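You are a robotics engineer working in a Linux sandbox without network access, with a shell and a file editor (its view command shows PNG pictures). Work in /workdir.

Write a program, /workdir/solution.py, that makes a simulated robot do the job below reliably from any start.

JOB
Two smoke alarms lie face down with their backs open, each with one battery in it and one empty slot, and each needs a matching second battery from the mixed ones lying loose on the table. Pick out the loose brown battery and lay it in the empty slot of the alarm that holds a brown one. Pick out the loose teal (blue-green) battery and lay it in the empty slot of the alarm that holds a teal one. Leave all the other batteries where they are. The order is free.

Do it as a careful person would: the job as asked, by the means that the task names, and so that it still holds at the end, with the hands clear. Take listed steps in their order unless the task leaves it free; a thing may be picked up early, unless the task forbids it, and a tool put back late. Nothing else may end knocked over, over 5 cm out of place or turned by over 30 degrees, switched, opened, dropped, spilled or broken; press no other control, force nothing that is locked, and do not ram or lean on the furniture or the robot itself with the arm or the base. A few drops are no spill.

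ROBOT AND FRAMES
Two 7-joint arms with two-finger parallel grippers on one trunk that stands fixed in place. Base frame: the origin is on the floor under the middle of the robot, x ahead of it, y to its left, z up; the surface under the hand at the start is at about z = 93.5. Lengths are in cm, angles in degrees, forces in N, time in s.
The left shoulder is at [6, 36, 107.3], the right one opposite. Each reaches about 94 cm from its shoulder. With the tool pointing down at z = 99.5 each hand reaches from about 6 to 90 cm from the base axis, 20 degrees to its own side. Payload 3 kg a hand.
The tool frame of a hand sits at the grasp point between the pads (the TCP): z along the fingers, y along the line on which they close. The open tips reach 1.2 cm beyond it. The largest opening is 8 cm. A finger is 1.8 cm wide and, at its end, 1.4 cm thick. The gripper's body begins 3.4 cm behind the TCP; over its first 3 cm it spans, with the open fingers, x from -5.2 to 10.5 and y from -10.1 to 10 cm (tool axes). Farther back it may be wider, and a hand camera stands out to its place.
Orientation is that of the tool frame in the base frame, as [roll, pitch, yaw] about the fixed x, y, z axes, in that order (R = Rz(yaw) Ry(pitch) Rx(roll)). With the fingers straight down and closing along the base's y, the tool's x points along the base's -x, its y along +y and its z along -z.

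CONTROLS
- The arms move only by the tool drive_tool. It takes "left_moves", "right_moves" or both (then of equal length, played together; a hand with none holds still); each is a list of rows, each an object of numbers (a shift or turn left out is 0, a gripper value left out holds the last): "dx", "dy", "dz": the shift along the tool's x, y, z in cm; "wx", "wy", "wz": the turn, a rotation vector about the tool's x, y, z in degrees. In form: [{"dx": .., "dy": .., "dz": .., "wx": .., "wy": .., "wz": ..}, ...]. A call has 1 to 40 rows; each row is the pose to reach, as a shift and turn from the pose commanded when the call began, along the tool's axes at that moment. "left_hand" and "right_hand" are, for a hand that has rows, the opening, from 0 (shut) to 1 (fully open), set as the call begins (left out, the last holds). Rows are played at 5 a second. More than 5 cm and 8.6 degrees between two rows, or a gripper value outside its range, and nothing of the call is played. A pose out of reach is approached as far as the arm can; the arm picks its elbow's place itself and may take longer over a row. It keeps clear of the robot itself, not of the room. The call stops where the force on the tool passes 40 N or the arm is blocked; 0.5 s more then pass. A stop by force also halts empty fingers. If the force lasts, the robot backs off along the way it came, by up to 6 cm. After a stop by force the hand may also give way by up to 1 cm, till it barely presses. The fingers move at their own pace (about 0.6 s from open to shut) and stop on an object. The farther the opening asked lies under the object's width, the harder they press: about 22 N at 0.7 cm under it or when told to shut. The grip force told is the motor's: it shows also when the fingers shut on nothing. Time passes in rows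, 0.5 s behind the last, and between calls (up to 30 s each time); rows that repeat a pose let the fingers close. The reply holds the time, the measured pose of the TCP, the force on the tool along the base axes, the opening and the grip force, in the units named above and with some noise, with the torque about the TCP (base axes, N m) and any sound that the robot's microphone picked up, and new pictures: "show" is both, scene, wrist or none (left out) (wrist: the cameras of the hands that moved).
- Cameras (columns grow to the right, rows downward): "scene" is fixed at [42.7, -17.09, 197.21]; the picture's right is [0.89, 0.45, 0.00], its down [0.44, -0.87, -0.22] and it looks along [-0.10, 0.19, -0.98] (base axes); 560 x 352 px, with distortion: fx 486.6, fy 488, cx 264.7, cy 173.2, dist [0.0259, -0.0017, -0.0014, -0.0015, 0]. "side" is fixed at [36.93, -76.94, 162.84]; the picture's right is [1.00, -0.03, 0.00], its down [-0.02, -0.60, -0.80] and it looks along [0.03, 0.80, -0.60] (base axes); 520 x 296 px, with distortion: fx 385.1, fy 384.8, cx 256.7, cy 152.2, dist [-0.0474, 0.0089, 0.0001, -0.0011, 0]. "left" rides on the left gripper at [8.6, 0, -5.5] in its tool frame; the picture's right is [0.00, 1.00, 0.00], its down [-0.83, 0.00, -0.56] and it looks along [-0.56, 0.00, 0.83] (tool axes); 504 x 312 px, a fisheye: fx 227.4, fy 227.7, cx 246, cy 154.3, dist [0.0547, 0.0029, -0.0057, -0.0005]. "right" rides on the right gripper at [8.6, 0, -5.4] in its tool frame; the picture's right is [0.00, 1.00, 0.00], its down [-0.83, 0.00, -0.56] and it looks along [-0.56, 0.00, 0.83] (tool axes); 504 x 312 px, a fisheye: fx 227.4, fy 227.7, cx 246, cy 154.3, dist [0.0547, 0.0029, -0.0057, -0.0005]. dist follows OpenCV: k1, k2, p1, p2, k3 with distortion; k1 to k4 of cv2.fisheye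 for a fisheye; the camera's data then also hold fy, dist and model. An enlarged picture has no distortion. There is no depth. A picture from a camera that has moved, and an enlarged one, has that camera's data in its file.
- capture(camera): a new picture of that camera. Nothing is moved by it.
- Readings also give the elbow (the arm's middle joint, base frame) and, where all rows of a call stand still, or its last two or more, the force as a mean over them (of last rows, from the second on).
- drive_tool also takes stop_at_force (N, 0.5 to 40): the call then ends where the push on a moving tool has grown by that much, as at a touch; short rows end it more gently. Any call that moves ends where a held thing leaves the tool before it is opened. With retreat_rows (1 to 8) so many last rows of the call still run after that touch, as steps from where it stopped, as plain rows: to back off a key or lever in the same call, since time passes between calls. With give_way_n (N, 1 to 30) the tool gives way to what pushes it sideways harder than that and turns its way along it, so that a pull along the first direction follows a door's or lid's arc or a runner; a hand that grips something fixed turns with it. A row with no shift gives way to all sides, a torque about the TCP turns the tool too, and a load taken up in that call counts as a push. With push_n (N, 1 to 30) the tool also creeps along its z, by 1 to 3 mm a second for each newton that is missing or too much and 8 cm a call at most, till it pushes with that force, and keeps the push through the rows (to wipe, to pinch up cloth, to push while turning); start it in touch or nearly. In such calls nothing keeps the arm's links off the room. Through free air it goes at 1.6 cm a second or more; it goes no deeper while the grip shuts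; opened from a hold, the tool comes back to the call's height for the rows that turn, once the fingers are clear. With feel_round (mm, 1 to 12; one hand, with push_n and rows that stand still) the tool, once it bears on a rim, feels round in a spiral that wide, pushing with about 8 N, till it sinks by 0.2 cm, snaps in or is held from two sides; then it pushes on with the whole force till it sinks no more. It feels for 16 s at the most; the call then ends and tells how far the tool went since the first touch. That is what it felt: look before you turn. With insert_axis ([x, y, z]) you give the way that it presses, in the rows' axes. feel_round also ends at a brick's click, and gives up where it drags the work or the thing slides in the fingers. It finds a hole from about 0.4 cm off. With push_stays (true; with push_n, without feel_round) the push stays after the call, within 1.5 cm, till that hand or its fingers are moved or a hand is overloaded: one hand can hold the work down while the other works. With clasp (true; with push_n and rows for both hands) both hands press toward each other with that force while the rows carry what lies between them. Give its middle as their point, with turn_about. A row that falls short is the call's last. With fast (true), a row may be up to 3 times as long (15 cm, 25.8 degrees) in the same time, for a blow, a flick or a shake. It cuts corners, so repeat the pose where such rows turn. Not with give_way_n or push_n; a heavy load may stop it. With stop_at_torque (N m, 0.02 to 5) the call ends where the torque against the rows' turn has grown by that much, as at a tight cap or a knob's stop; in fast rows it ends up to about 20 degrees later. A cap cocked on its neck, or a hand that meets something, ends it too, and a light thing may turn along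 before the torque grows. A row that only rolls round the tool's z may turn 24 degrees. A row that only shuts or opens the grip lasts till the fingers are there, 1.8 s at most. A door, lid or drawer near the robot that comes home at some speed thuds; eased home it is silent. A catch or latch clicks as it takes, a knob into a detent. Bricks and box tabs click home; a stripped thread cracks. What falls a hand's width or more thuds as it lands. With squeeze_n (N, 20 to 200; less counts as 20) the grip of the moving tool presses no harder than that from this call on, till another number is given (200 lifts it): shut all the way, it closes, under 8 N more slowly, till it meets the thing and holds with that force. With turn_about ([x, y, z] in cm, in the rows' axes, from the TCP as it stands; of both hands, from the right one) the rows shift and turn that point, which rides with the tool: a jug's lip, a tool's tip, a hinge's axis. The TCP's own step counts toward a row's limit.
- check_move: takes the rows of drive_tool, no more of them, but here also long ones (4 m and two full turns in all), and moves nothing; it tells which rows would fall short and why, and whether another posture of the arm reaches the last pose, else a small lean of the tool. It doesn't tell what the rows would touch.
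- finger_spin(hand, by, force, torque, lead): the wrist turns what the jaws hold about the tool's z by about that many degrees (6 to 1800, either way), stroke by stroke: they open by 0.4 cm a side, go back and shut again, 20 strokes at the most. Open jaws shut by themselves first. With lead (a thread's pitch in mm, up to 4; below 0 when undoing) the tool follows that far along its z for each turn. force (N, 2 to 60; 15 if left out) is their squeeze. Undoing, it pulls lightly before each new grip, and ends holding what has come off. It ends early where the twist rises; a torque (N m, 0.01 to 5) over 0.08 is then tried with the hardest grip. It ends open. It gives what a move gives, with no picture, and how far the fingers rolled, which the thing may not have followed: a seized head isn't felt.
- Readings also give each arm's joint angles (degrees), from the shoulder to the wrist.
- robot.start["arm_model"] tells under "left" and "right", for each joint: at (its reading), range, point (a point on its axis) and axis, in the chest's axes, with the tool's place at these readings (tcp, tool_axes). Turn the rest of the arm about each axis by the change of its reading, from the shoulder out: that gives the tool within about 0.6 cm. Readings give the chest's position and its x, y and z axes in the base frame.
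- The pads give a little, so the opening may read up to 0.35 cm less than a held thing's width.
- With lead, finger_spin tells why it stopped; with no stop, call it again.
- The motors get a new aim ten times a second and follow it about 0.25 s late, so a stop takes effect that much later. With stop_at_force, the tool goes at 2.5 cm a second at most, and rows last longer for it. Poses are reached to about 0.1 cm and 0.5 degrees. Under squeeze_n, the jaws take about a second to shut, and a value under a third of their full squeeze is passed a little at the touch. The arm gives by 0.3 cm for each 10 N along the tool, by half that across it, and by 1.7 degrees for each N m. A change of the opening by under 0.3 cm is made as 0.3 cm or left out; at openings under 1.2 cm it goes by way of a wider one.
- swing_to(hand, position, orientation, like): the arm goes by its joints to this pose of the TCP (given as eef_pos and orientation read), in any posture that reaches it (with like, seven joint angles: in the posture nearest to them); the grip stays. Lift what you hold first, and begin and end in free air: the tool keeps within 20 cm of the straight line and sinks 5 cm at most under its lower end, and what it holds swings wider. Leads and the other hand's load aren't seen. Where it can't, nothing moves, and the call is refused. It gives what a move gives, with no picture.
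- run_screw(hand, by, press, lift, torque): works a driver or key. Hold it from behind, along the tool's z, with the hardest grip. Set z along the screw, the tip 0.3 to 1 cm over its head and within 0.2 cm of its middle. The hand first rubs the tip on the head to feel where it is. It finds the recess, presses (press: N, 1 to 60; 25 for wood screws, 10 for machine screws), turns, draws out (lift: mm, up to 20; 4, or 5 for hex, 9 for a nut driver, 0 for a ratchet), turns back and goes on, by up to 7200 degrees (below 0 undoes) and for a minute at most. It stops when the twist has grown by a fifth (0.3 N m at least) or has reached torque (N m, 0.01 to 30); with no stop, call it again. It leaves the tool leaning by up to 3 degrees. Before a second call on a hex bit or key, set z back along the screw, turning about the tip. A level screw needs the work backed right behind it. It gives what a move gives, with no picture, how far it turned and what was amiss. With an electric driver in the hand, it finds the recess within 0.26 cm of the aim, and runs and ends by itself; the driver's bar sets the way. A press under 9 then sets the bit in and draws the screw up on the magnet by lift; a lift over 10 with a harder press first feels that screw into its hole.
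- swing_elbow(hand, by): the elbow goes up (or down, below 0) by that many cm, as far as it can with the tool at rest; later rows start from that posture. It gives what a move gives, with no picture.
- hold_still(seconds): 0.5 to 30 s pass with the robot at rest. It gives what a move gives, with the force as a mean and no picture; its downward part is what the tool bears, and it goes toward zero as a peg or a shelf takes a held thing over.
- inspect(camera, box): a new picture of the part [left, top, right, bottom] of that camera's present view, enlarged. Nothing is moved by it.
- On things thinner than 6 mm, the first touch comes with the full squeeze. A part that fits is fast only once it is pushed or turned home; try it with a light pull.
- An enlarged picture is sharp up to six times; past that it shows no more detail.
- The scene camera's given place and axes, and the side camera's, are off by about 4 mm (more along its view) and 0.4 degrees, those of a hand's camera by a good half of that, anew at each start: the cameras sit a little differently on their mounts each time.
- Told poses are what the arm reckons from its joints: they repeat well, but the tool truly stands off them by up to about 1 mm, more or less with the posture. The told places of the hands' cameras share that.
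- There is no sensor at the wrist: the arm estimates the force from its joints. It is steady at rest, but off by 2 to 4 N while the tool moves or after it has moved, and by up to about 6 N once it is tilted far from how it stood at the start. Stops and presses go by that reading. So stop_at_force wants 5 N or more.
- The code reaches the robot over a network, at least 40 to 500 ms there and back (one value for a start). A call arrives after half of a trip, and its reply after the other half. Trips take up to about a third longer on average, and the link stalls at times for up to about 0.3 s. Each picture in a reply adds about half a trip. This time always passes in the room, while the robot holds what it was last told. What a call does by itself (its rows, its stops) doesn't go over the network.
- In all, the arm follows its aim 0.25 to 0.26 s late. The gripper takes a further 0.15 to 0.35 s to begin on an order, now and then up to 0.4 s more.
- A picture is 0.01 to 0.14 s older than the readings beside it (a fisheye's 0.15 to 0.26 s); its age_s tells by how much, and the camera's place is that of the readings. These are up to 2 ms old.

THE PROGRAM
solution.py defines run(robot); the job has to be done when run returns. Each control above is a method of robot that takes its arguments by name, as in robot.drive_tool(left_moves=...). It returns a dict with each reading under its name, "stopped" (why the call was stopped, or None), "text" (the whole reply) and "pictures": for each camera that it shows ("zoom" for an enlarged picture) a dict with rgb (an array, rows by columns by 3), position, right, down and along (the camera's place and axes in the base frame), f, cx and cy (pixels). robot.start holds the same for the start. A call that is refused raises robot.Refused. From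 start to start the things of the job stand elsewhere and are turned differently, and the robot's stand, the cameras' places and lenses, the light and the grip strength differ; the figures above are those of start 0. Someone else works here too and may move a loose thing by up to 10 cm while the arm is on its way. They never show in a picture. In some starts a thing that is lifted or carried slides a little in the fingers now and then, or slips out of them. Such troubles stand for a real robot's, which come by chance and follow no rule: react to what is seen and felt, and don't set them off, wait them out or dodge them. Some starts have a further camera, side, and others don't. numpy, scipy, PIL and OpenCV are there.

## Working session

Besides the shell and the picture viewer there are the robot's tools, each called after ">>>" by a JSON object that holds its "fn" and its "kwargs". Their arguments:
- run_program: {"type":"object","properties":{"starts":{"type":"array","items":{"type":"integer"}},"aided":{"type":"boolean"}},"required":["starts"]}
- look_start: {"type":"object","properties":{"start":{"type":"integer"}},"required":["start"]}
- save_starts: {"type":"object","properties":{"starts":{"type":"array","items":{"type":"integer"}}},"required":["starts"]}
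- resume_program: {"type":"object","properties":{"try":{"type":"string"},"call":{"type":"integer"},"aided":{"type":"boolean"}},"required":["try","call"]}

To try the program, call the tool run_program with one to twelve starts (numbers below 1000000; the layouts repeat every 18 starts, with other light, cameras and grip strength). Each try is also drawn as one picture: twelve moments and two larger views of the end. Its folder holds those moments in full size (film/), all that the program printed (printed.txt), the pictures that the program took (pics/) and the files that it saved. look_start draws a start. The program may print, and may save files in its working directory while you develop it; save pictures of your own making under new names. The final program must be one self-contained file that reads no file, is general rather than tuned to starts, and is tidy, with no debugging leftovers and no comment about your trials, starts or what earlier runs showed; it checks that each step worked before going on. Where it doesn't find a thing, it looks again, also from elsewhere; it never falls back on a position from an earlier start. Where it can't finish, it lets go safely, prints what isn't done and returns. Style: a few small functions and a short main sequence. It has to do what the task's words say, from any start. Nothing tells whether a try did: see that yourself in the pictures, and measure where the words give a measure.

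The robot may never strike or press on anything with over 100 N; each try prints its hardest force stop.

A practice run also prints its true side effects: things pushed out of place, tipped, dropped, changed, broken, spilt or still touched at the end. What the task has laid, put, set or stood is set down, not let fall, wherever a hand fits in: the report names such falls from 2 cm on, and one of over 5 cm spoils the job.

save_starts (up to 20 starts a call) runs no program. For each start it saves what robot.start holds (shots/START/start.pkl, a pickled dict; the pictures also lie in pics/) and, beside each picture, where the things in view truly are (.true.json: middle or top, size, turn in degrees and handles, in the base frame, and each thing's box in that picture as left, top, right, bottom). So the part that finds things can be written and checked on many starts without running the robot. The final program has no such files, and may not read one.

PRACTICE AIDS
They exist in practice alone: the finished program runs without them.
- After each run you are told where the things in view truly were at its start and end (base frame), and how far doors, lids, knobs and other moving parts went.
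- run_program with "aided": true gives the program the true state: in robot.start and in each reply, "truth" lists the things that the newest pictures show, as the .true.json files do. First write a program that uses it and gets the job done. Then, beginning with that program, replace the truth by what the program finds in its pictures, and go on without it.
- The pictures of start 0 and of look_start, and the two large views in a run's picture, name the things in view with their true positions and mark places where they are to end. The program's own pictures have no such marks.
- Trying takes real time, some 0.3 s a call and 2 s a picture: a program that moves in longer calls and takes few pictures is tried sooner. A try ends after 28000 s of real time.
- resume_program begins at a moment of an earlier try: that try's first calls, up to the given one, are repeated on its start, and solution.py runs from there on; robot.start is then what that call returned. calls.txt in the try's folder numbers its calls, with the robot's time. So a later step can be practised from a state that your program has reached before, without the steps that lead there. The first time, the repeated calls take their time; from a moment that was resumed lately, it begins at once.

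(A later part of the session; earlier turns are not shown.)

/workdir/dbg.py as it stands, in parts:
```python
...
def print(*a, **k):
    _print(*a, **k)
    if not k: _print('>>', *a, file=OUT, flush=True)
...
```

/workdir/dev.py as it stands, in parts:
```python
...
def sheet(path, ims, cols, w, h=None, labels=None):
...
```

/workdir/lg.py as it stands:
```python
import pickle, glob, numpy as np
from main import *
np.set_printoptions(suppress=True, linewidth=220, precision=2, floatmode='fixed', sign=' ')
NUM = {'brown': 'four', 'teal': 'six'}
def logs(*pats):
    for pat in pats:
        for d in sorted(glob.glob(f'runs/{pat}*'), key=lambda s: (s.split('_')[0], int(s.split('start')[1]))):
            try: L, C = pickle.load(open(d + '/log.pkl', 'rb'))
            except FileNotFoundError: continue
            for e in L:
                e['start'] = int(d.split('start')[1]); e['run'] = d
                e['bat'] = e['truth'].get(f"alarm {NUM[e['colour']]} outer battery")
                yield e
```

>>> {"fn": "run_program", "kwargs": {"starts": [1302,1206,1303,1304,1305,1306,1307], "aided": true}}

```text
start 1302: the program ran to its end; ended at 139 s after 91 calls; force stops 0; side effects: none; picture: runs/017_start1302/film.png
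truly, at the start (base frame, cm): alarm four outer battery middle [43.5, 4.3, 94.2], turned -153.0 degrees; alarm four outer battery slot top [55.1, -7.1, 96.3], turned -90.0 degrees; alarm six outer battery middle [51.5, 24.4, 94.2], turned 128.0 degrees; alarm six outer battery slot top [55.1, 17.9, 96.3], turned -90.0 degrees; alarm four inner battery middle [54.9, -8.7, 97.0], turned -180.0 degrees; number four smoke alarm middle [55.0, -10.0, 95.8], turned -90.0 degrees; alarm six inner battery middle [54.9, 16.3, 97.0], turned -180.0 degrees; number six smoke alarm middle [55.0, 15.0, 95.8], turned -90.0 degrees; load button middle [67.4, 25.4, 95.8], slid to -0.0 (shut 0.0, open 0.2); spent battery middle [50.0, 2.5, 94.2], turned -50.0 degrees; battery tester middle [70.0, 27.0, 95.4], turned -86.0 degrees; new battery middle [38.0, -10.0, 94.2], turned -20.0 degrees; rechargeable battery middle [38.0, 15.0, 94.2], turned 30.0 degrees; alarm back plate middle [65.0, -28.0, 93.8], turned -90.0 degrees; pen middle [63.0, 52.0, 94.0], turned -78.0 degrees; alarm back plate middle [80.0, 10.0, 93.8], turned -90.0 degrees
truly, at the end (base frame, cm): alarm four outer battery middle [55.4, -7.1, 97.0], turned -1.0 degrees; alarm four outer battery slot top [55.3, -7.1, 96.3], turned -91.0 degrees; alarm six outer battery middle [55.3, 18.0, 97.0], turned -1.0 degrees; alarm six outer battery slot top [55.3, 17.9, 96.3], turned -91.0 degrees; pen middle [63.0, 52.0, 94.0], turned -78.0 degrees; new battery box front clip middle [73.1, -56.0, 97.9], turned to -0.0 degrees (shut 0.0, open 95.0); empty battery carton middle [70.5, 58.5, 95.0], turned -76.0 degrees; alarm six outer battery slot spring middle [52.5, 18.0, 96.9], slid to 0.21 (shut 0.0, open 0.4);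 alarm back plate middle [65.0, -28.0, 93.8], turned -90.0 degrees; alarm six inner battery middle [55.0, 16.4, 97.0], turned 179.0 degrees; rechargeable battery middle [38.0, 15.0, 94.2], turned 30.0 degrees
truly, parts that move: load button slides from 0 (shut) to 2 (open) mm: -0 at the start, -0 to -0 on the way, -0 at the end; new battery box front clip turns from 0 (shut) to 95 (open) degrees: -0 at the start, -0 to -0 on the way, -0 at the end; alarm four outer battery slot spring slides from 0 (shut) to 4 (open) mm: -0 at the start, -0 to 2.2 on the way, 2.2 at the end; alarm four inner battery slot spring slides from 0 (shut) to 4 (open) mm: 2 at the start, 2 to 2.2 on the way, 2 at the end; alarm six outer battery slot spring slides from 0 (shut) to 4 (open) mm: -0 at the start, -0 to 2.2 on the way, 2.1 at the end; alarm six inner battery slot spring slides from 0 (shut) to 4 (open) mm: 2.1 at the start, 2.1 to 2.2 on the way, 2.1 at the end; tester needle turns from 0 (shut) to 92 (open) degrees: 0 at the start, 0 to 0 on the way, 0 at the end
The brown battery is in its slot.
The teal battery is in its slot.

start 1206: the program ran to its end; ended at 124 s after 90 calls; force stops 0; side effects: none; picture: runs/017_start1206/film.png
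truly, at the start (base frame, cm): alarm four outer battery middle [27.7, -3.9, 94.2], turned -51.0 degrees; alarm four outer battery slot top [50.1, -12.1, 96.3], turned -90.0 degrees; alarm six outer battery middle [34.6, -4.4, 94.2], turned -83.0 degrees; alarm six outer battery slot top [50.1, 12.9, 96.3], turned -90.0 degrees; load button middle [62.4, 20.4, 95.8], slid to -0.0 (shut 0.0, open 0.2); alarm six inner battery middle [49.9, 11.3, 97.0], turned -180.0 degrees; battery tester middle [65.0, 22.0, 95.4], turned -86.0 degrees; alarm six outer battery slot spring middle [47.5, 12.9, 96.9], slid to -0.0 (shut 0.0, open 0.4); number six smoke alarm middle [50.0, 10.0, 95.8], turned -90.0 degrees; alarm back plate middle [75.0, 5.0, 93.8], turned -90.0 degrees; alarm back plate middle [60.0, -33.0, 93.8], turned -90.0 degrees; spent battery middle [45.0, -2.5, 94.2], turned -50.0 degrees; number five smoke alarm middle [77.0, -36.5, 96.0], turned -78.0 degrees; new battery box left clip middle [73.4, -52.1, 97.9], turned to -0.0 degrees (shut 0.0, open 95.0); paint brush middle [76.0, 38.0, 94.3], turned -28.0 degrees; rechargeable battery middle [33.0, 10.0, 94.2], turned 30.0 degrees
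truly, at the end (base frame, cm): alarm four outer battery middle [50.5, -12.0, 97.0], turned -2.0 degrees; alarm four outer battery slot top [50.5, -11.9, 96.3], turned -92.0 degrees; alarm six outer battery middle [50.2, 13.0, 97.0], turned 0.0 degrees; alarm six outer battery slot top [50.2, 13.0, 96.3], turned -90.0 degrees; pen middle [58.0, 47.0, 94.0], turned -78.0 degrees; test record pad middle [59.0, 65.0, 93.8], turned -87.0 degrees; empty battery carton middle [65.5, 53.5, 95.0], turned -76.0 degrees; alarm back plate middle [60.0, -33.0, 93.8], turned -90.0 degrees; new battery box lid middle [73.7, -60.7, 98.7], turned -87.0 degrees; new battery middle [72.5, -54.9, 94.5], turned 3.0 degrees; rechargeable battery middle [74.0, 51.0, 94.2], turned -11.0 degrees; new battery box middle [73.7, -60.7, 96.1], turned -87.0 degrees; rubber stamp middle [70.0, 70.5, 97.4], turned -98.0 degrees; number four smoke alarm middle [50.3, -14.8, 95.8], turned -92.0 degrees; new battery middle [72.4, -65.2, 94.5], turned 3.0 degrees
truly, parts that move: load button slides from 0 (shut) to 2 (open) mm: -0 at the start, -0 to -0 on the way, -0 at the end; alarm six outer battery slot spring slides from 0 (shut) to 4 (open) mm: -0 at the start, -0 to 2.2 on the way, 2.1 at the end; new battery box left clip turns from 0 (shut) to 95 (open) degrees: -0 at the start, -0 to -0 on the way, -0 at the end; alarm four outer battery slot spring slides from 0 (shut) to 4 (open) mm: -0 at the start, -0 to 2.2 on the way, 2.2 at the end; new battery box front clip turns from 0 (shut) to 95 (open) degrees: -0 at the start, -0 to -0 on the way, -0 at the end; alarm four inner battery slot spring slides from 0 (shut) to 4 (open) mm: 2 at the start, 2 to 2.2 on the way, 2 at the end; alarm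 six inner battery slot spring slides from 0 (shut) to 4 (open) mm: 2.1 at the start, 2.1 to 2.2 on the way, 2.1 at the end
The brown battery is in its slot.
The teal battery is in its slot.

start 1303: the program ran to its end; ended at 335 s after 269 calls; force stops 0; side effects: none; picture: runs/017_start1303/film.png
truly, at the start (base frame, cm): alarm four outer battery middle [36.8, -31.3, 94.2], turned -23.0 degrees; alarm four outer battery slot top [50.1, -17.1, 96.3], turned -90.0 degrees; alarm six outer battery middle [51.5, -9.1, 94.2], turned -51.0 degrees; alarm six outer battery slot top [50.1, 7.9, 96.3], turned -90.0 degrees; number four smoke alarm middle [50.0, -20.0, 95.8], turned -90.0 degrees; alarm four inner battery middle [49.9, -18.7, 97.0], turned -180.0 degrees; alarm six inner battery middle [49.9, 6.3, 97.0], turned -180.0 degrees; number six smoke alarm middle [50.0, 5.0, 95.8], turned -90.0 degrees; alarm back plate middle [60.0, -38.0, 93.8], turned -90.0 degrees; load button middle [62.4, 15.4, 95.8], slid to -0.0 (shut 0.0, open 0.2); new battery middle [33.0, -20.0, 94.2], turned -20.0 degrees; battery tester middle [65.0, 17.0, 95.4], turned -86.0 degrees; spent battery middle [45.0, -7.5, 94.2], turned -50.0 degrees; alarm back plate middle [75.0, 0.0, 93.8], turned -90.0 degrees; rechargeable battery middle [33.0, 5.0, 94.2], turned 30.0 degrees; number five smoke alarm middle [77.0, -41.6, 96.0], turned -78.0 degrees
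truly, at the end (base frame, cm): alarm four outer battery middle [53.8, -18.8, 98.8], turned 0.0 degrees; alarm four outer battery slot top [50.1, -17.1, 96.3], turned -90.0 degrees; alarm six outer battery middle [50.5, 8.1, 97.0], turned -2.0 degrees; alarm six outer battery slot top [50.5, 8.0, 96.3], turned -92.0 degrees; pen middle [58.0, 42.0, 94.0], turned -78.0 degrees; test record pad middle [59.0, 60.0, 93.8], turned -87.0 degrees; alarm back plate middle [60.0, -38.0, 93.8], turned -90.0 degrees; empty battery carton middle [65.5, 48.5, 95.0], turned -76.0 degrees; new battery box front clip middle [68.1, -66.0, 97.9], turned to -0.0 degrees (shut 0.0, open 95.0); number four smoke alarm middle [50.0, -20.0, 95.8], turned -90.0 degrees; alarm four inner battery middle [49.9, -18.7, 97.0], turned -180.0 degrees; new battery middle [33.0, -20.0, 94.2], turned -20.0 degrees; alarm four inner battery slot spring middle [52.7, -18.7, 96.9], slid to 0.2 (shut 0.0, open 0.4); rubber stamp middle [70.0, 65.5, 97.4], turned -98.0 degrees; ink pad middle [59.4, 76.5, 94.0], turned -88.0 degrees; new battery middle [72.5, -59.9, 94.5], turned 3.0 degrees
truly, parts that move: load button slides from 0 (shut) to 2 (open) mm: -0 at the start, -0 to -0 on the way, -0 at the end; new battery box left clip turns from 0 (shut) to 95 (open) degrees: -0 at the start, -0 to -0 on the way, -0 at the end; new battery box front clip turns from 0 (shut) to 95 (open) degrees: -0 at the start, -0 to -0 on the way, -0 at the end; alarm four outer battery slot spring slides from 0 (shut) to 4 (open) mm: -0 at the start, -0 to -0 on the way, -0 at the end; alarm four inner battery slot spring slides from 0 (shut) to 4 (open) mm: 2 at the start, 2 to 2 on the way, 2 at the end; alarm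 six outer battery slot spring slides from 0 (shut) to 4 (open) mm: -0 at the start, -0 to 2.2 on the way, 2.1 at the end; tester cradle spring slides from 0 (shut) to 4 (open) mm: -0 at the start, -0 to -0 on the way, -0 at the end; alarm six inner battery slot spring slides from 0 (shut) to 4 (open) mm: 2.1 at the start, 2.1 to 2.2 on the way, 2.1 at the end
Setback: the battery slipped out of the fingers
Setback: lost sight of the loose brown battery
Setback: lost sight of the loose brown battery
Setback: lost sight of the loose brown battery
Setback: lost sight of the loose brown battery
Not done: the brown battery is not seated in its slot.
Setback: dropped
The teal battery is in its slot.

start 1304: the program ran to its end; ended at 444 s after 352 calls; force stops 0; side effects: none; picture: runs/017_start1304/film.png
truly, at the start (base frame, cm): alarm four outer battery middle [45.4, -25.5, 94.2], turned 149.0 degrees; alarm four outer battery slot top [45.1, -12.1, 96.3], turned -90.0 degrees; alarm six outer battery middle [26.9, 25.4, 94.2], turned 9.0 degrees; alarm six outer battery slot top [45.1, 12.9, 96.3], turned -90.0 degrees; alarm back plate middle [55.0, -33.0, 93.8], turned -90.0 degrees; alarm six outer battery slot spring middle [42.5, 12.9, 96.9], slid to -0.0 (shut 0.0, open 0.4); alarm six inner battery middle [44.9, 11.3, 97.0], turned -180.0 degrees; load button middle [57.4, 20.4, 95.8], slid to -0.0 (shut 0.0, open 0.2); number four smoke alarm middle [45.0, -15.0, 95.8], turned -90.0 degrees; alarm four inner battery middle [44.9, -13.7, 97.0], turned -180.0 degrees; number six smoke alarm middle [45.0, 10.0, 95.8], turned -90.0 degrees; battery tester middle [60.0, 22.0, 95.4], turned -86.0 degrees; number five smoke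 alarm middle [72.0, -36.6, 96.0], turned -78.0 degrees; alarm four outer battery slot spring middle [42.5, -12.1, 96.9], slid to -0.0 (shut 0.0, open 0.4); new battery box left clip middle [68.3, -52.1, 97.9], turned to -0.0 degrees (shut 0.0, open 95.0); rechargeable battery middle [28.0, 10.0, 94.2], turned 30.0 degrees
truly, at the end (base frame, cm): alarm four outer battery middle [47.1, -16.8, 98.6], turned 161.0 degrees; alarm four outer battery slot top [45.2, -12.2, 96.3], turned -90.0 degrees; alarm six outer battery middle [45.0, 13.2, 97.0], turned 2.0 degrees; alarm six outer battery slot top [45.0, 13.2, 96.3], turned -88.0 degrees; pen middle [53.0, 47.0, 94.0], turned -78.0 degrees; empty battery carton middle [60.5, 53.5, 95.0], turned -76.0 degrees; test record pad middle [54.0, 65.0, 93.8], turned -87.0 degrees; new battery box front clip middle [63.1, -61.0, 97.9], turned to -0.0 degrees (shut 0.0, open 95.0); alarm back plate middle [55.0, -33.0, 93.8], turned -90.0 degrees; new battery box lid middle [68.7, -60.8, 98.7], turned -87.0 degrees; new battery middle [67.1, -56.4, 94.5], turned 3.0 degrees; new battery middle [67.5, -54.9, 94.5], turned 3.0 degrees; new battery middle [67.1, -57.9, 94.5], turned -177.0 degrees; new battery middle [67.2, -59.4, 94.5], turned 3.0 degrees; rechargeable battery middle [69.0, 51.0, 94.2], turned -11.0 degrees; new battery middle [67.3, -62.3, 94.5], turned 3.0 degrees
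truly, parts that move: alarm six outer battery slot spring slides from 0 (shut) to 4 (open) mm: -0 at the start, -0 to 2.2 on the way, 2.1 at the end; load button slides from 0 (shut) to 2 (open) mm: -0 at the start, -0 to -0 on the way, -0 at the end; alarm four outer battery slot spring slides from 0 (shut) to 4 (open) mm: -0 at the start, -0 to -0 on the way, -0 at the end; new battery box left clip turns from 0 (shut) to 95 (open) degrees: -0 at the start, -0 to -0 on the way, -0 at the end; new battery box front clip turns from 0 (shut) to 95 (open) degrees: -0 at the start, -0 to -0 on the way, -0 at the end; alarm four inner battery slot spring slides from 0 (shut) to 4 (open) mm: 2 at the start, 2 to 2 on the way, 2 at the end; tester cradle spring slides from 0 (shut) to 4 (open) mm: -0 at the start, -0 to -0 on the way, -0 at the end; tester needle turns from 0 (shut) to 92 (open) degrees: 0 at the start, 0 to 0 on the way, 0 at the end
Setback: dropped
Setback: lost sight of the alarm with a brown battery
Setback: lost sight of the alarm with a brown battery
Setback: lost sight of the alarm with a brown battery
Setback: lost sight of the alarm with a brown battery
Not done: the brown battery is not seated in its slot.
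Setback: the battery slipped out of the fingers
Setback: the teal battery did not go all the way down
The teal battery is in its slot.

start 1305: the program ran to its end; ended at 288 s after 220 calls; force stops 0; side effects: none; picture: runs/017_start1305/film.png
truly, at the start (base frame, cm): alarm four outer battery middle [30.3, 2.5, 94.2], turned 11.0 degrees; alarm four outer battery slot top [50.1, -7.1, 96.3], turned -90.0 degrees; alarm six outer battery middle [40.2, 23.6, 94.2], turned -149.0 degrees; alarm six outer battery slot top [50.1, 17.9, 96.3], turned -90.0 degrees; alarm four inner battery middle [49.9, -8.7, 97.0], turned -180.0 degrees; number four smoke alarm middle [50.0, -10.0, 95.8], turned -90.0 degrees; spent battery middle [45.0, 2.5, 94.2], turned -50.0 degrees; alarm six outer battery slot spring middle [47.5, 17.9, 96.9], slid to -0.0 (shut 0.0, open 0.4); alarm six inner battery middle [49.9, 16.3, 97.0], turned -180.0 degrees; number six smoke alarm middle [50.0, 15.0, 95.8], turned -90.0 degrees; new battery middle [33.0, -10.0, 94.2], turned -20.0 degrees; load button middle [62.4, 25.4, 95.8], slid to -0.0 (shut 0.0, open 0.2); rechargeable battery middle [33.0, 15.0, 94.2], turned 30.0 degrees; alarm back plate middle [60.0, -28.0, 93.8], turned -90.0 degrees; battery tester middle [65.0, 27.0, 95.4], turned -86.0 degrees; alarm back plate middle [75.0, 10.0, 93.8], turned -90.0 degrees
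truly, at the end (base frame, cm): alarm four outer battery middle [50.3, -6.9, 97.0], turned 1.0 degrees; alarm four outer battery slot top [50.3, -6.9, 96.3], turned -91.0 degrees; alarm six outer battery middle [50.4, 18.0, 97.0], turned -178.0 degrees; alarm six outer battery slot top [50.4, 17.9, 96.3], turned -88.0 degrees; pen middle [58.0, 52.0, 94.0], turned -78.0 degrees; empty battery carton middle [65.5, 58.5, 95.0], turned -76.0 degrees; test record pad middle [59.0, 70.0, 93.8], turned -87.0 degrees; alarm back plate middle [60.0, -28.0, 93.8], turned -90.0 degrees; new battery box lid middle [73.7, -55.7, 98.7], turned -87.0 degrees; alarm six outer battery slot spring middle [47.6, 17.8, 96.9], slid to 0.21 (shut 0.0, open 0.4); load button middle [62.4, 25.4, 95.8], slid to -0.0 (shut 0.0, open 0.2); new battery middle [72.1, -51.4, 94.5], turned 3.0 degrees; new battery middle [72.1, -52.9, 94.5], turned -177.0 degrees; new battery middle [72.2, -54.3, 94.5], turned 3.0 degrees; new battery middle [72.5, -49.9, 94.5], turned 3.0 degrees; alarm six inner battery middle [50.2, 16.3, 97.0], turned -178.0 degrees
truly, parts that move: alarm six outer battery slot spring slides from 0 (shut) to 4 (open) mm: -0 at the start, -0 to 2.2 on the way, 2.1 at the end; load button slides from 0 (shut) to 2 (open) mm: -0 at the start, -0 to -0 on the way, -0 at the end; new battery box front clip turns from 0 (shut) to 95 (open) degrees: -0 at the start, -0 to -0 on the way, -0 at the end; new battery box left clip turns from 0 (shut) to 95 (open) degrees: -0 at the start, -0 to -0 on the way, -0 at the end; alarm four outer battery slot spring slides from 0 (shut) to 4 (open) mm: -0 at the start, -0 to 2.4 on the way, 2.4 at the end; alarm four inner battery slot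 spring slides from 0 (shut) to 4 (open) mm: 2 at the start, 2 to 2.2 on the way, 2 at the end; alarm six inner battery slot spring slides from 0 (shut) to 4 (open) mm: 2.1 at the start, 2.1 to 2.2 on the way, 2.1 at the end; tester cradle spring slides from 0 (shut) to 4 (open) mm: -0 at the start, -0 to -0 on the way, -0 at the end
Setback: the battery slipped out of the fingers
The brown battery is in its slot.
Setback: the battery slipped out of the fingers
Setback: the teal slot shows as raised
Setback: the teal slot shows as raised
Setback: the teal slot shows as raised
Setback: the teal slot shows as raised
Not done: the teal battery is not seated in its slot.

start 1306: the program ran to its end; ended at 255 s after 172 calls; force stops 0; side effects: none; picture: runs/017_start1306/film.png
truly, at the start (base frame, cm): alarm four outer battery middle [27.6, 15.2, 94.2], turned 73.0 degrees; alarm four outer battery slot top [50.1, -12.1, 96.3], turned -90.0 degrees; alarm six outer battery middle [42.8, 19.6, 94.2], turned 65.0 degrees; alarm six outer battery slot top [50.1, 12.9, 96.3], turned -90.0 degrees; alarm four inner battery middle [49.9, -13.7, 97.0], turned -180.0 degrees; pen middle [58.0, 47.0, 94.0], turned -78.0 degrees; number four smoke alarm middle [50.0, -15.0, 95.8], turned -90.0 degrees; empty battery carton middle [65.5, 53.5, 95.0], turned -76.0 degrees; load button middle [62.4, 20.4, 95.8], slid to -0.0 (shut 0.0, open 0.2); spent battery middle [45.0, -2.5, 94.2], turned -50.0 degrees; battery tester middle [65.0, 22.0, 95.4], turned -86.0 degrees; paint brush middle [76.0, 38.0, 94.3], turned -28.0 degrees; rechargeable battery middle [74.0, 51.0, 94.2], turned -11.0 degrees; number six smoke alarm middle [50.0, 10.0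, 95.8], turned -90.0 degrees; test record pad middle [59.0, 65.0, 93.8], turned -87.0 degrees; rechargeable battery middle [75.5, 54.5, 94.2], turned -2.0 degrees
truly, at the end (base frame, cm): alarm four outer battery middle [50.5, -12.0, 97.0], turned 0.0 degrees; alarm four outer battery slot top [50.5, -12.0, 96.3], turned -91.0 degrees; alarm six outer battery middle [50.2, 13.2, 97.0], turned 1.0 degrees; alarm six outer battery slot top [50.2, 13.2, 96.3], turned -90.0 degrees; pen middle [58.0, 47.0, 94.0], turned -78.0 degrees; test record pad middle [59.0, 65.0, 93.8], turned -87.0 degrees; empty battery carton middle [65.5, 53.5, 95.0], turned -76.0 degrees; alarm back plate middle [60.0, -33.0, 93.8], turned -90.0 degrees; new battery box lid middle [73.7, -60.8, 98.7], turned -87.0 degrees; new battery middle [72.1, -56.4, 94.5], turned 3.0 degrees; new battery middle [72.5, -54.9, 94.5], turned 3.0 degrees; new battery middle [72.1, -57.9, 94.5], turned -177.0 degrees; new battery middle [72.2, -59.4, 94.5], turned 3.0 degrees; rechargeable battery middle [74.0, 51.0, 94.2], turned -11.0 degrees; new battery middle [72.3, -62.3, 94.5], turned 3.0 degrees; new battery box middle [73.7, -60.8, 96.1], turned -87.0 degrees
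truly, parts that move: load button slides from 0 (shut) to 2 (open) mm: -0 at the start, -0 to -0 on the way, -0 at the end; new battery box front clip turns from 0 (shut) to 95 (open) degrees: -0 at the start, -0 to -0 on the way, -0 at the end; new battery box left clip turns from 0 (shut) to 95 (open) degrees: -0 at the start, -0 to -0 on the way, -0 at the end; alarm six test button slides from 0 (shut) to 1 (open) mm: -0 at the start, -0 to -0 on the way, -0 at the end; tester needle turns from 0 (shut) to 92 (open) degrees: 0 at the start, 0 to 0 on the way, 0 at the end; alarm four outer battery slot spring slides from 0 (shut) to 4 (open) mm: -0 at the start, -0 to 2.3 on the way, 2.3 at the end; alarm four inner battery slot spring slides from 0 (shut) to 4 (open) mm: 2 at the start, 2 to 2.2 on the way, 2 at the end; alarm six outer battery slot spring slides from 0 (shut) to 4 (open) mm: -0 at the start, -0 to 2.2 on the way, 2.1 at the end
Setback: dropped
The brown battery is in its slot.
Setback: again
The teal battery is in its slot.

start 1307: the program ran to its end; ended at 254 s after 161 calls; force stops 0; side effects: none; picture: runs/017_start1307/film.png
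truly, at the start (base frame, cm): alarm four outer battery middle [39.6, -24.1, 94.2], turned -122.0 degrees; alarm four outer battery slot top [50.1, -12.1, 96.3], turned -90.0 degrees; alarm six outer battery middle [30.0, 19.1, 94.2], turned 11.0 degrees; alarm six outer battery slot top [50.1, 12.9, 96.3], turned -90.0 degrees; alarm six inner battery middle [49.9, 11.3, 97.0], turned -180.0 degrees; load button middle [62.4, 20.4, 95.8], slid to -0.0 (shut 0.0, open 0.2); number six smoke alarm middle [50.0, 10.0, 95.8], turned -90.0 degrees; battery tester middle [65.0, 22.0, 95.4], turned -86.0 degrees; alarm four inner battery middle [49.9, -13.7, 97.0], turned -180.0 degrees; number four smoke alarm middle [50.0, -15.0, 95.8], turned -90.0 degrees; alarm back plate middle [60.0, -33.0, 93.8], turned -90.0 degrees; rechargeable battery middle [33.0, 10.0, 94.2], turned 30.0 degrees; spent battery middle [45.0, -2.5, 94.2], turned -50.0 degrees; pen middle [58.0, 47.0, 94.0], turned -78.0 degrees; paint brush middle [76.0, 38.0, 94.3], turned -28.0 degrees; new battery middle [33.0, -15.0, 94.2], turned -20.0 degrees
truly, at the end (base frame, cm): alarm four outer battery middle [50.5, -12.1, 97.0], turned -2.0 degrees; alarm four outer battery slot top [50.5, -12.1, 96.3], turned -92.0 degrees; alarm six outer battery middle [50.2, 12.9, 97.0], turned 0.0 degrees; alarm six outer battery slot top [50.2, 12.9, 96.3], turned -90.0 degrees; pen middle [58.0, 47.0, 94.0], turned -78.0 degrees; test record pad middle [59.0, 65.0, 93.8], turned -87.0 degrees; empty battery carton middle [65.5, 53.5, 95.0], turned -76.0 degrees; alarm back plate middle [60.0, -33.0, 93.8], turned -90.0 degrees; new battery box lid middle [73.7, -60.7, 98.7], turned -87.0 degrees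; new battery middle [72.1, -56.4, 94.5], turned 3.0 degrees; new battery middle [72.5, -54.9, 94.5], turned 3.0 degrees; new battery middle [72.1, -57.9, 94.5], turned -177.0 degrees; new battery middle [72.2, -59.3, 94.5], turned 3.0 degrees; rechargeable battery middle [74.0, 51.0, 94.2], turned -11.0 degrees; new battery middle [72.3, -62.3, 94.5], turned 3.0 degrees; new battery box middle [73.7, -60.7, 96.1], turned -87.0 degrees
truly, parts that move: load button slides from 0 (shut) to 2 (open) mm: -0 at the start, -0 to -0 on the way, -0 at the end; new battery box left clip turns from 0 (shut) to 95 (open) degrees: -0 at the start, -0 to -0 on the way, -0 at the end; new battery box front clip turns from 0 (shut) to 95 (open) degrees: -0 at the start, -0 to -0 on the way, -0 at the end; alarm four outer battery slot spring slides from 0 (shut) to 4 (open) mm: -0 at the start, -0 to 2.2 on the way, 2.2 at the end; alarm four inner battery slot spring slides from 0 (shut) to 4 (open) mm: 2 at the start, 2 to 2.2 on the way, 2 at the end; alarm four test button slides from 0 (shut) to 1 (open) mm: -0 at the start, -0 to -0 on the way, -0 at the end; alarm six outer battery slot spring slides from 0 (shut) to 4 (open) mm: -0 at the start, -0 to 2.2 on the way, 2.1 at the end; alarm six inner battery slot spring slides from 0 (shut) to 4 (open) mm: 2.1 at the start, 2.1 to 2.2 on the way, 2.1 at the end
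Setback: again
The brown battery is in its slot.
Setback: dropped
The teal battery is in its slot.
```

```bash
cd /workdir && for s in 1302 1206; do echo "== $s"; grep -E "in hand|pressed|state" runs/017_start$s/log.txt | cut -c1-130; done; echo; sed -n 8,24p runs/017_start1303/log.txt | cut -c1-130; echo; sed -n 8,26p runs/017_start1304/log.txt | cut -c1-130; echo; grep -v "cal " runs/017_start1305/log.txt | sed -n 20,52p | cut -c1-130; grep -h pressed runs/017_start130[67]/log.txt
```

```text
== 1302
   state empty [-0.00 -0.00 -0.00 -0.00] ([43.5, 4.3, 94.2], 0)
   in hand gap 1.3 seen 0.83 [ 0.98  0.00 -0.97] pitch -0.2 true [ 0.80 -0.06 -0.90] 1.0
   in hand gap 1.3 seen 0.73 [ 0.92  0.00 -0.90] pitch -0.8 true [ 0.81  0.09 -0.86] 1.0
   in hand gap 1.3 seen 0.93 [ 0.92  0.00 -0.90] pitch -0.8 true [ 0.76  0.04 -0.83] 0.3
   state raised [0.66 0.91 0.74 0.36] ([55.1, -7.1, 97.5], 12)
   pressed z 98.96 [-1.7, -3.2, 19.6]
   state seated [0.75 0.35 0.52 0.29] ([55.4, -7.1, 97.0], 0)
   state empty [-0.00 -0.00 -0.00 -0.00] ([51.5, 24.4, 94.2], 0)
   in hand gap 1.3 seen 0.96 [-0.93  0.00 -0.90] pitch 0.0 true [-0.82  0.01 -0.89] 1.0
   in hand gap 1.3 seen 0.93 [-0.91 -0.00 -0.91] pitch -0.1 true [-0.76  0.04 -0.89] -0.1
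   in hand gap 1.3 seen 0.92 [-0.86  0.00 -0.95] pitch 0.2 true [-0.86  0.02 -0.88] 0.1
   state raised [0.71 0.89 0.77 0.39] ([55.1, 18.0, 97.5], 12)
   pressed z 98.97 [-4.5, -0.6, 19.0]
   state seated [0.74 0.51 0.53 0.41] ([55.3, 18.0, 97.0], 0)
== 1206
   state empty [-0.00 -0.00 -0.00 -0.00] ([27.7, -3.9, 94.2], 0)
   in hand gap 1.31 seen 0.95 [-0.84  0.00 -0.89] pitch 0.1 true [-0.79 -0.06 -0.81] 1.8
   in hand gap 1.31 seen 0.71 [-0.81 -0.01 -0.99] pitch 2.3 true [-0.74 -0.04 -0.99] 2.8
   in hand gap 1.31 seen 0.87 [-0.72 -0.00 -1.05] pitch 2.8 true [-0.67  0.03 -0.96] 2.3
   state raised [0.76 0.89 0.78 0.42] ([50.1, -12.1, 97.5], 12)
   pressed z 98.97 [-1.9, -3.7, 19.8]
   state seated [0.65 0.51 0.47 0.43] ([50.5, -12.0, 97.0], 13)
   state empty [ 0.00 -0.00 -0.00 -0.00] ([34.6, -4.4, 94.2], 0)
   in hand gap 1.31 seen 0.92 [ 0.92  0.00 -0.94] pitch -0.1 true [ 0.98  0.07 -0.94] -0.1
   in hand gap 1.31 seen 0.71 [ 1.00  0.01 -1.13] pitch 3.5 true [ 0.92 -0.02 -1.06] 3.7
   in hand gap 1.31 seen 0.75 [ 0.97  0.01 -1.11] pitch 3.5 true [ 0.94  0.01 -1.03] 3.5
   state raised [0.57 0.83 0.68 0.37] ([50.1, 13.0, 97.5], 12)
   pressed z 98.90 [-3.5, 1.1, 15.3]
   state seated [0.65 0.41 0.57 0.32] ([50.2, 13.0, 97.0], 4)

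   FAULT dropview
25 t32 right alarm with a brown battery [ 49.95 -20.01  97.71] yaw -1 fit 0.78 err [-0.05 -0.01 -0.09] -0.7
>> Setback: the battery slipped out of the fingers
31 t38 scene alarm with a brown battery [ 49.98 -20.36  97.76] yaw -1 fit 0.81 err [-0.02 -0.36 -0.04] -0.8
   state empty [-0.00 -0.00 -0.00 -0.00] ([53.8, -18.8, 98.8], 0)
36 t38 scene loose brown battery NOT FOUND
42 t44 left loose brown battery NOT FOUND
47 t53 right loose brown battery [ 59.44 -19.64  94.21] yaw 179 fit 0.54 err [ 5.64 -0.84 -4.59] 179.0
53 t64 right loose brown battery NOT FOUND
55 t66 right loose brown battery NOT FOUND
57 t67 right loose brown battery NOT FOUND
59 t69 right loose brown battery NOT FOUND
>> Setback: lost sight of the loose brown battery
66 t79 scene alarm with a brown battery [ 49.98 -20.36  97.77] yaw -0 fit 0.84 err [-0.02 -0.36 -0.03] -0.5
   state empty [-0.00 -0.00 -0.00 -0.00] ([53.8, -18.8, 98.8], 0)
71 t79 scene loose brown battery NOT FOUND
77 t86 left loose brown battery NOT FOUND

   FAULT dropmid
>> Setback: dropped
31 t42 scene alarm with a brown battery NOT FOUND
34 t47 left alarm with a brown battery NOT FOUND
40 t56 right alarm with a brown battery [ 45.21 -15.02  97.79] yaw 0 fit 0.75 err [ 0.11  0.08 -0.01] 0.5
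   state empty [-0.00 -0.00 -0.00 -0.00] ([47.1, -16.8, 98.6], 69)
46 t61 scene loose brown battery NOT FOUND
52 t67 left loose brown battery NOT FOUND
62 t78 right loose brown battery NOT FOUND
71 t90 left loose brown battery NOT FOUND
77 t101 right loose brown battery NOT FOUND
84 t110 right alarm with a brown battery NOT FOUND
87 t111 right alarm with a brown battery NOT FOUND
89 t114 right alarm with a brown battery NOT FOUND
92 t116 right alarm with a brown battery NOT FOUND
>> Setback: lost sight of the alarm with a brown battery
99 t122 scene alarm with a brown battery NOT FOUND
101 t127 left alarm with a brown battery NOT FOUND
108 t137 right alarm with a brown battery [ 45.25 -15.03  97.79] yaw 1 fit 0.75 err [ 0.15  0.07 -0.01] 0.6

   state empty [-0.00 -0.00 -0.00 -0.00] ([40.2, 23.6, 94.2], 0)
55 t69 scene loose teal battery [39.86 23.92 94.21] yaw -149 fit 0.57 err [ 0.13 -0.45  0.01] 0.3
61 t77 left loose teal battery [40.11 23.54 94.21] yaw -150 fit 0.56 err [0.11 0.00 0.01] -0.7
   in hand gap 1.29 seen 0.89 [ 0.95  0.00 -0.94] pitch 0.2 true [ 0.79 -0.01 -0.87] 0.7
   FAULT dropview
74 t98 left alarm with a teal battery [50.01 15.07 97.75] yaw -0 fit 0.85 err [ 0.01  0.07 -0.05] -0.4
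>> Setback: the battery slipped out of the fingers
80 t105 scene alarm with a teal battery [49.69 15.35 97.77] yaw 0 fit 0.88 err [-0.31  0.35 -0.03] 0.4
   state empty [-0.00 -0.01 -0.03  0.04] ([53.5, 16.9, 98.8], 0)
81 t105 scene loose teal battery NOT FOUND
85 t111 left loose teal battery NOT FOUND
90 t120 right loose teal battery NOT FOUND
96 t128 left loose teal battery NOT FOUND
101 t137 right loose teal battery NOT FOUND
108 t145 left alarm with a teal battery [50.02 15.08 97.76] yaw -1 fit 0.84 err [ 0.02  0.08 -0.04] -0.5
111 t147 left loose teal battery [52.43 16.91 98.65] yaw -177 fit 0.46 err [-1.07  0.03 -0.15] -178.4
120 t159 left loose teal battery NOT FOUND
124 t161 left loose teal battery NOT FOUND
127 t163 left loose teal battery NOT FOUND
130 t165 left loose teal battery [53.16 16.88 98.65] yaw 179 fit 0.40 err [-0.34 -0.02 -0.15] 178.3
   in hand gap 1.29 seen 0.88 [ 0.84 -0.00 -0.90] pitch 0.0 true [ 0.46 -0.02 -0.81] -0.1
141 t181 left alarm with a teal battery [50.03 15.08 97.75] yaw -0 fit 0.88 err [ 0.03  0.08 -0.05] -0.3
   in hand gap 1.29 seen 0.77 [ 0.79 -0.00 -0.88] pitch 0.2 true [ 0.48  0.02 -0.83] -0.1
   in hand gap 1.29 seen 0.75 [ 0.78 -0.01 -0.93] pitch 1.8 true [ 0.52  0.05 -0.77] 0.2
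151 t193 left alarm with a teal battery [50.06 15.09 97.74] yaw -0 fit 0.92 err [ 0.06  0.09 -0.06] -0.4
   state raised [0.36 0.51 0.47 0.37] ([50.0, 18.0, 97.5], 12)
   pressed z 98.96 [-3.0, 0.2, 20.4]
159 t205 left alarm with a teal battery [50.23 15.09 97.75] yaw -0 fit 0.96 err [ 0.03  0.09 -0.05] -0.2
   state raised [0.43 0.45 0.49 0.39] ([50.3, 18.0, 97.0], 1)
>> Setback: the teal slot shows as raised
166 t213 scene alarm with a teal battery [49.80 15.45 97.82] yaw -0 fit 0.78 err [-0.40  0.45  0.02] -0.5
   state raised [0.47 0.53 0.58 0.56] ([50.3, 18.0, 97.0], 1)
170 t218 left alarm with a teal battery [50.19 15.08 97.73] yaw -0 fit 0.94 err [-0.01  0.08 -0.07] -0.3
   pressed z 98.99 [-1.2, -0.2, 14.6]
   pressed z 98.98 [-4.0, 3.2, 22.9]
   pressed z 98.99 [-1.8, 4.0, 22.5]
   pressed z 98.94 [-2.5, -1.6, 17.1]
   pressed z 98.94 [-4.1, -0.4, 18.2]
   pressed z 98.98 [-3.0, 3.6, 17.6]
```

```bash
cd /workdir && cat > t27.py <<'E'
from lg import *
import dev
ims=[];lab=[]
for e in logs('017_start1303','017_start1304','017_start1305','017_start1306','017_start1307'):
    b=e['bat']
    if b and b['centre'][2]>98.3 and 'sight' in e['stack'] and 'lay' not in e['stack']:
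        k=(e['start'],e['call'])
        if k in [(1303,31),(1303,47),(1304,30),(1304,31),(1304,83),(1304,84),(1305,108),(1305,111),(1305,119),(1305,120),(1305,130)] or (e['start']>1305 and 'pick' in e['stack'] and e['pic']['rgb'].shape[0]==e['pic']['rgb'].shape[1]):
            ims.append(e['pic']['rgb']); lab.append('%d %d %s'%(e['start'],e['call'],e['cam']))
print(lab)
dev.sheet('v/fallen.png',ims[:15],5,300,300,lab)
E
python3 t27.py; grep -A14 FAULT runs/017_start1306/log.txt | head -16 | cut -c1-130;  grep -A14 "FAULT dropover" runs/017_start1307/log.txt runs/017_start1303/log.txt -h| cut -c1-130
```

```text
['1303 31 scene', '1303 47 right', '1304 30 scene', '1304 31 scene', '1304 83 right', '1304 84 right', '1305 108 left', '1305 111 left', '1305 119 left', '1305 120 left', '1305 130 left', '1306 77 right', '1307 128 left']
   FAULT dropover
>> Setback: dropped
31 t48 scene alarm with a brown battery [ 49.60 -14.46  97.80] yaw 1 fit 0.70 err [-0.40  0.54 -0.00] 0.7
   state empty [-0.00  0.14  0.18  0.27] ([49.0, -13.9, 98.4], 139)
34 t48 scene loose brown battery NOT FOUND
38 t57 left loose brown battery NOT FOUND
46 t68 right loose brown battery NOT FOUND
55 t78 left loose brown battery NOT FOUND
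59 t89 right loose brown battery NOT FOUND
67 t100 right alarm with a brown battery [ 49.95 -15.08  97.79] yaw 0 fit 0.72 err [-0.05 -0.08 -0.01] 0.5
70 t102 right loose brown battery [ 48.78 -13.81  98.65] yaw -1 fit 0.64 err [-0.22  0.09  0.25] 0.1
77 t113 right loose brown battery [ 48.80 -13.83  98.65] yaw -1 fit 0.65 err [-0.20  0.06  0.25] -0.2
   in hand gap 1.29 seen 0.89 [ 0.93 -0.00 -0.85] pitch 0.2 true [ 1.03  0.03 -1.04] 139.7
87 t126 right alarm with a brown battery [ 49.87 -14.95  97.88] yaw -0 fit 0.92 err [-0.13  0.05  0.08] -0.1
   in hand gap 1.29 seen 0.95 [ 0.93 -0.00 -0.85] pitch 0.2 true [ 1.00 -0.02 -0.99] 139.8
--
   FAULT dropover
>> Setback: dropped
91 t143 scene alarm with a teal battery [49.29 10.07 97.80] yaw 0 fit 0.77 err [-0.71  0.07 -0.00] 0.3
   state empty [ 0.00 -0.00  0.00 -0.00] ([51.2, 9.1, 98.5], 3)
92 t143 scene loose teal battery NOT FOUND
95 t151 left loose teal battery NOT FOUND
100 t160 right loose teal battery NOT FOUND
105 t170 left loose teal battery NOT FOUND
110 t179 right loose teal battery NOT FOUND
   cal 1.00 [-8.63 -0.01  5.40]
119 t190 left alarm with a teal battery [50.02 10.04 97.79] yaw -1 fit 0.71 err [ 0.02  0.04 -0.01] -0.8
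122 t193 left loose teal battery [51.17  9.19 98.65] yaw -4 fit 0.68 err [-0.03  0.08  0.15] 0.3
128 t203 left loose teal battery [51.17  9.17 98.65] yaw -3 fit 0.61 err [-0.04  0.07  0.15] 1.1
   in hand gap 1.31 seen 0.92 [ 1.01  0.00 -0.93] pitch -0.7 true [ 0.88  0.02 -1.09] 2.9
138 t216 left alarm with a teal battery [50.07 10.01 97.71] yaw 0 fit 0.82 err [ 0.07  0.01 -0.09] 0.2
--
   FAULT dropover
>> Setback: dropped
200 t238 scene alarm with a teal battery [50.04  4.66 97.81] yaw 0 fit 0.78 err [ 0.04 -0.34  0.01] 0.1
   state empty [-0.00 -0.00 -0.00 -0.00] ([51.4, 1.8, 98.6], 5)
201 t238 scene loose teal battery NOT FOUND
203 t244 left loose teal battery NOT FOUND
208 t252 right loose teal battery NOT FOUND
212 t260 left loose teal battery NOT FOUND
217 t268 right loose teal battery NOT FOUND
   cal 1.00 [-8.57  0.20  5.33]
225 t277 left alarm with a teal battery [49.99  4.96 97.74] yaw -0 fit 0.82 err [-0.01 -0.04 -0.06] -0.1
228 t279 left loose teal battery [51.31  1.86 98.65] yaw -23 fit 0.49 err [-0.10  0.02  0.05] -1.0
236 t291 left loose teal battery [51.38  1.86 98.65] yaw -22 fit 0.40 err [-0.04  0.05  0.05] -0.3
   in hand gap 1.3 seen 0.89 [ 1.04 -0.00 -0.85] pitch -0.1 true [ 0.98  0.03 -0.89] 4.8
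246 t302 left alarm with a teal battery [50.03  4.90 97.62] yaw 0 fit 0.75 err [ 0.03 -0.10 -0.18] 0.4
```

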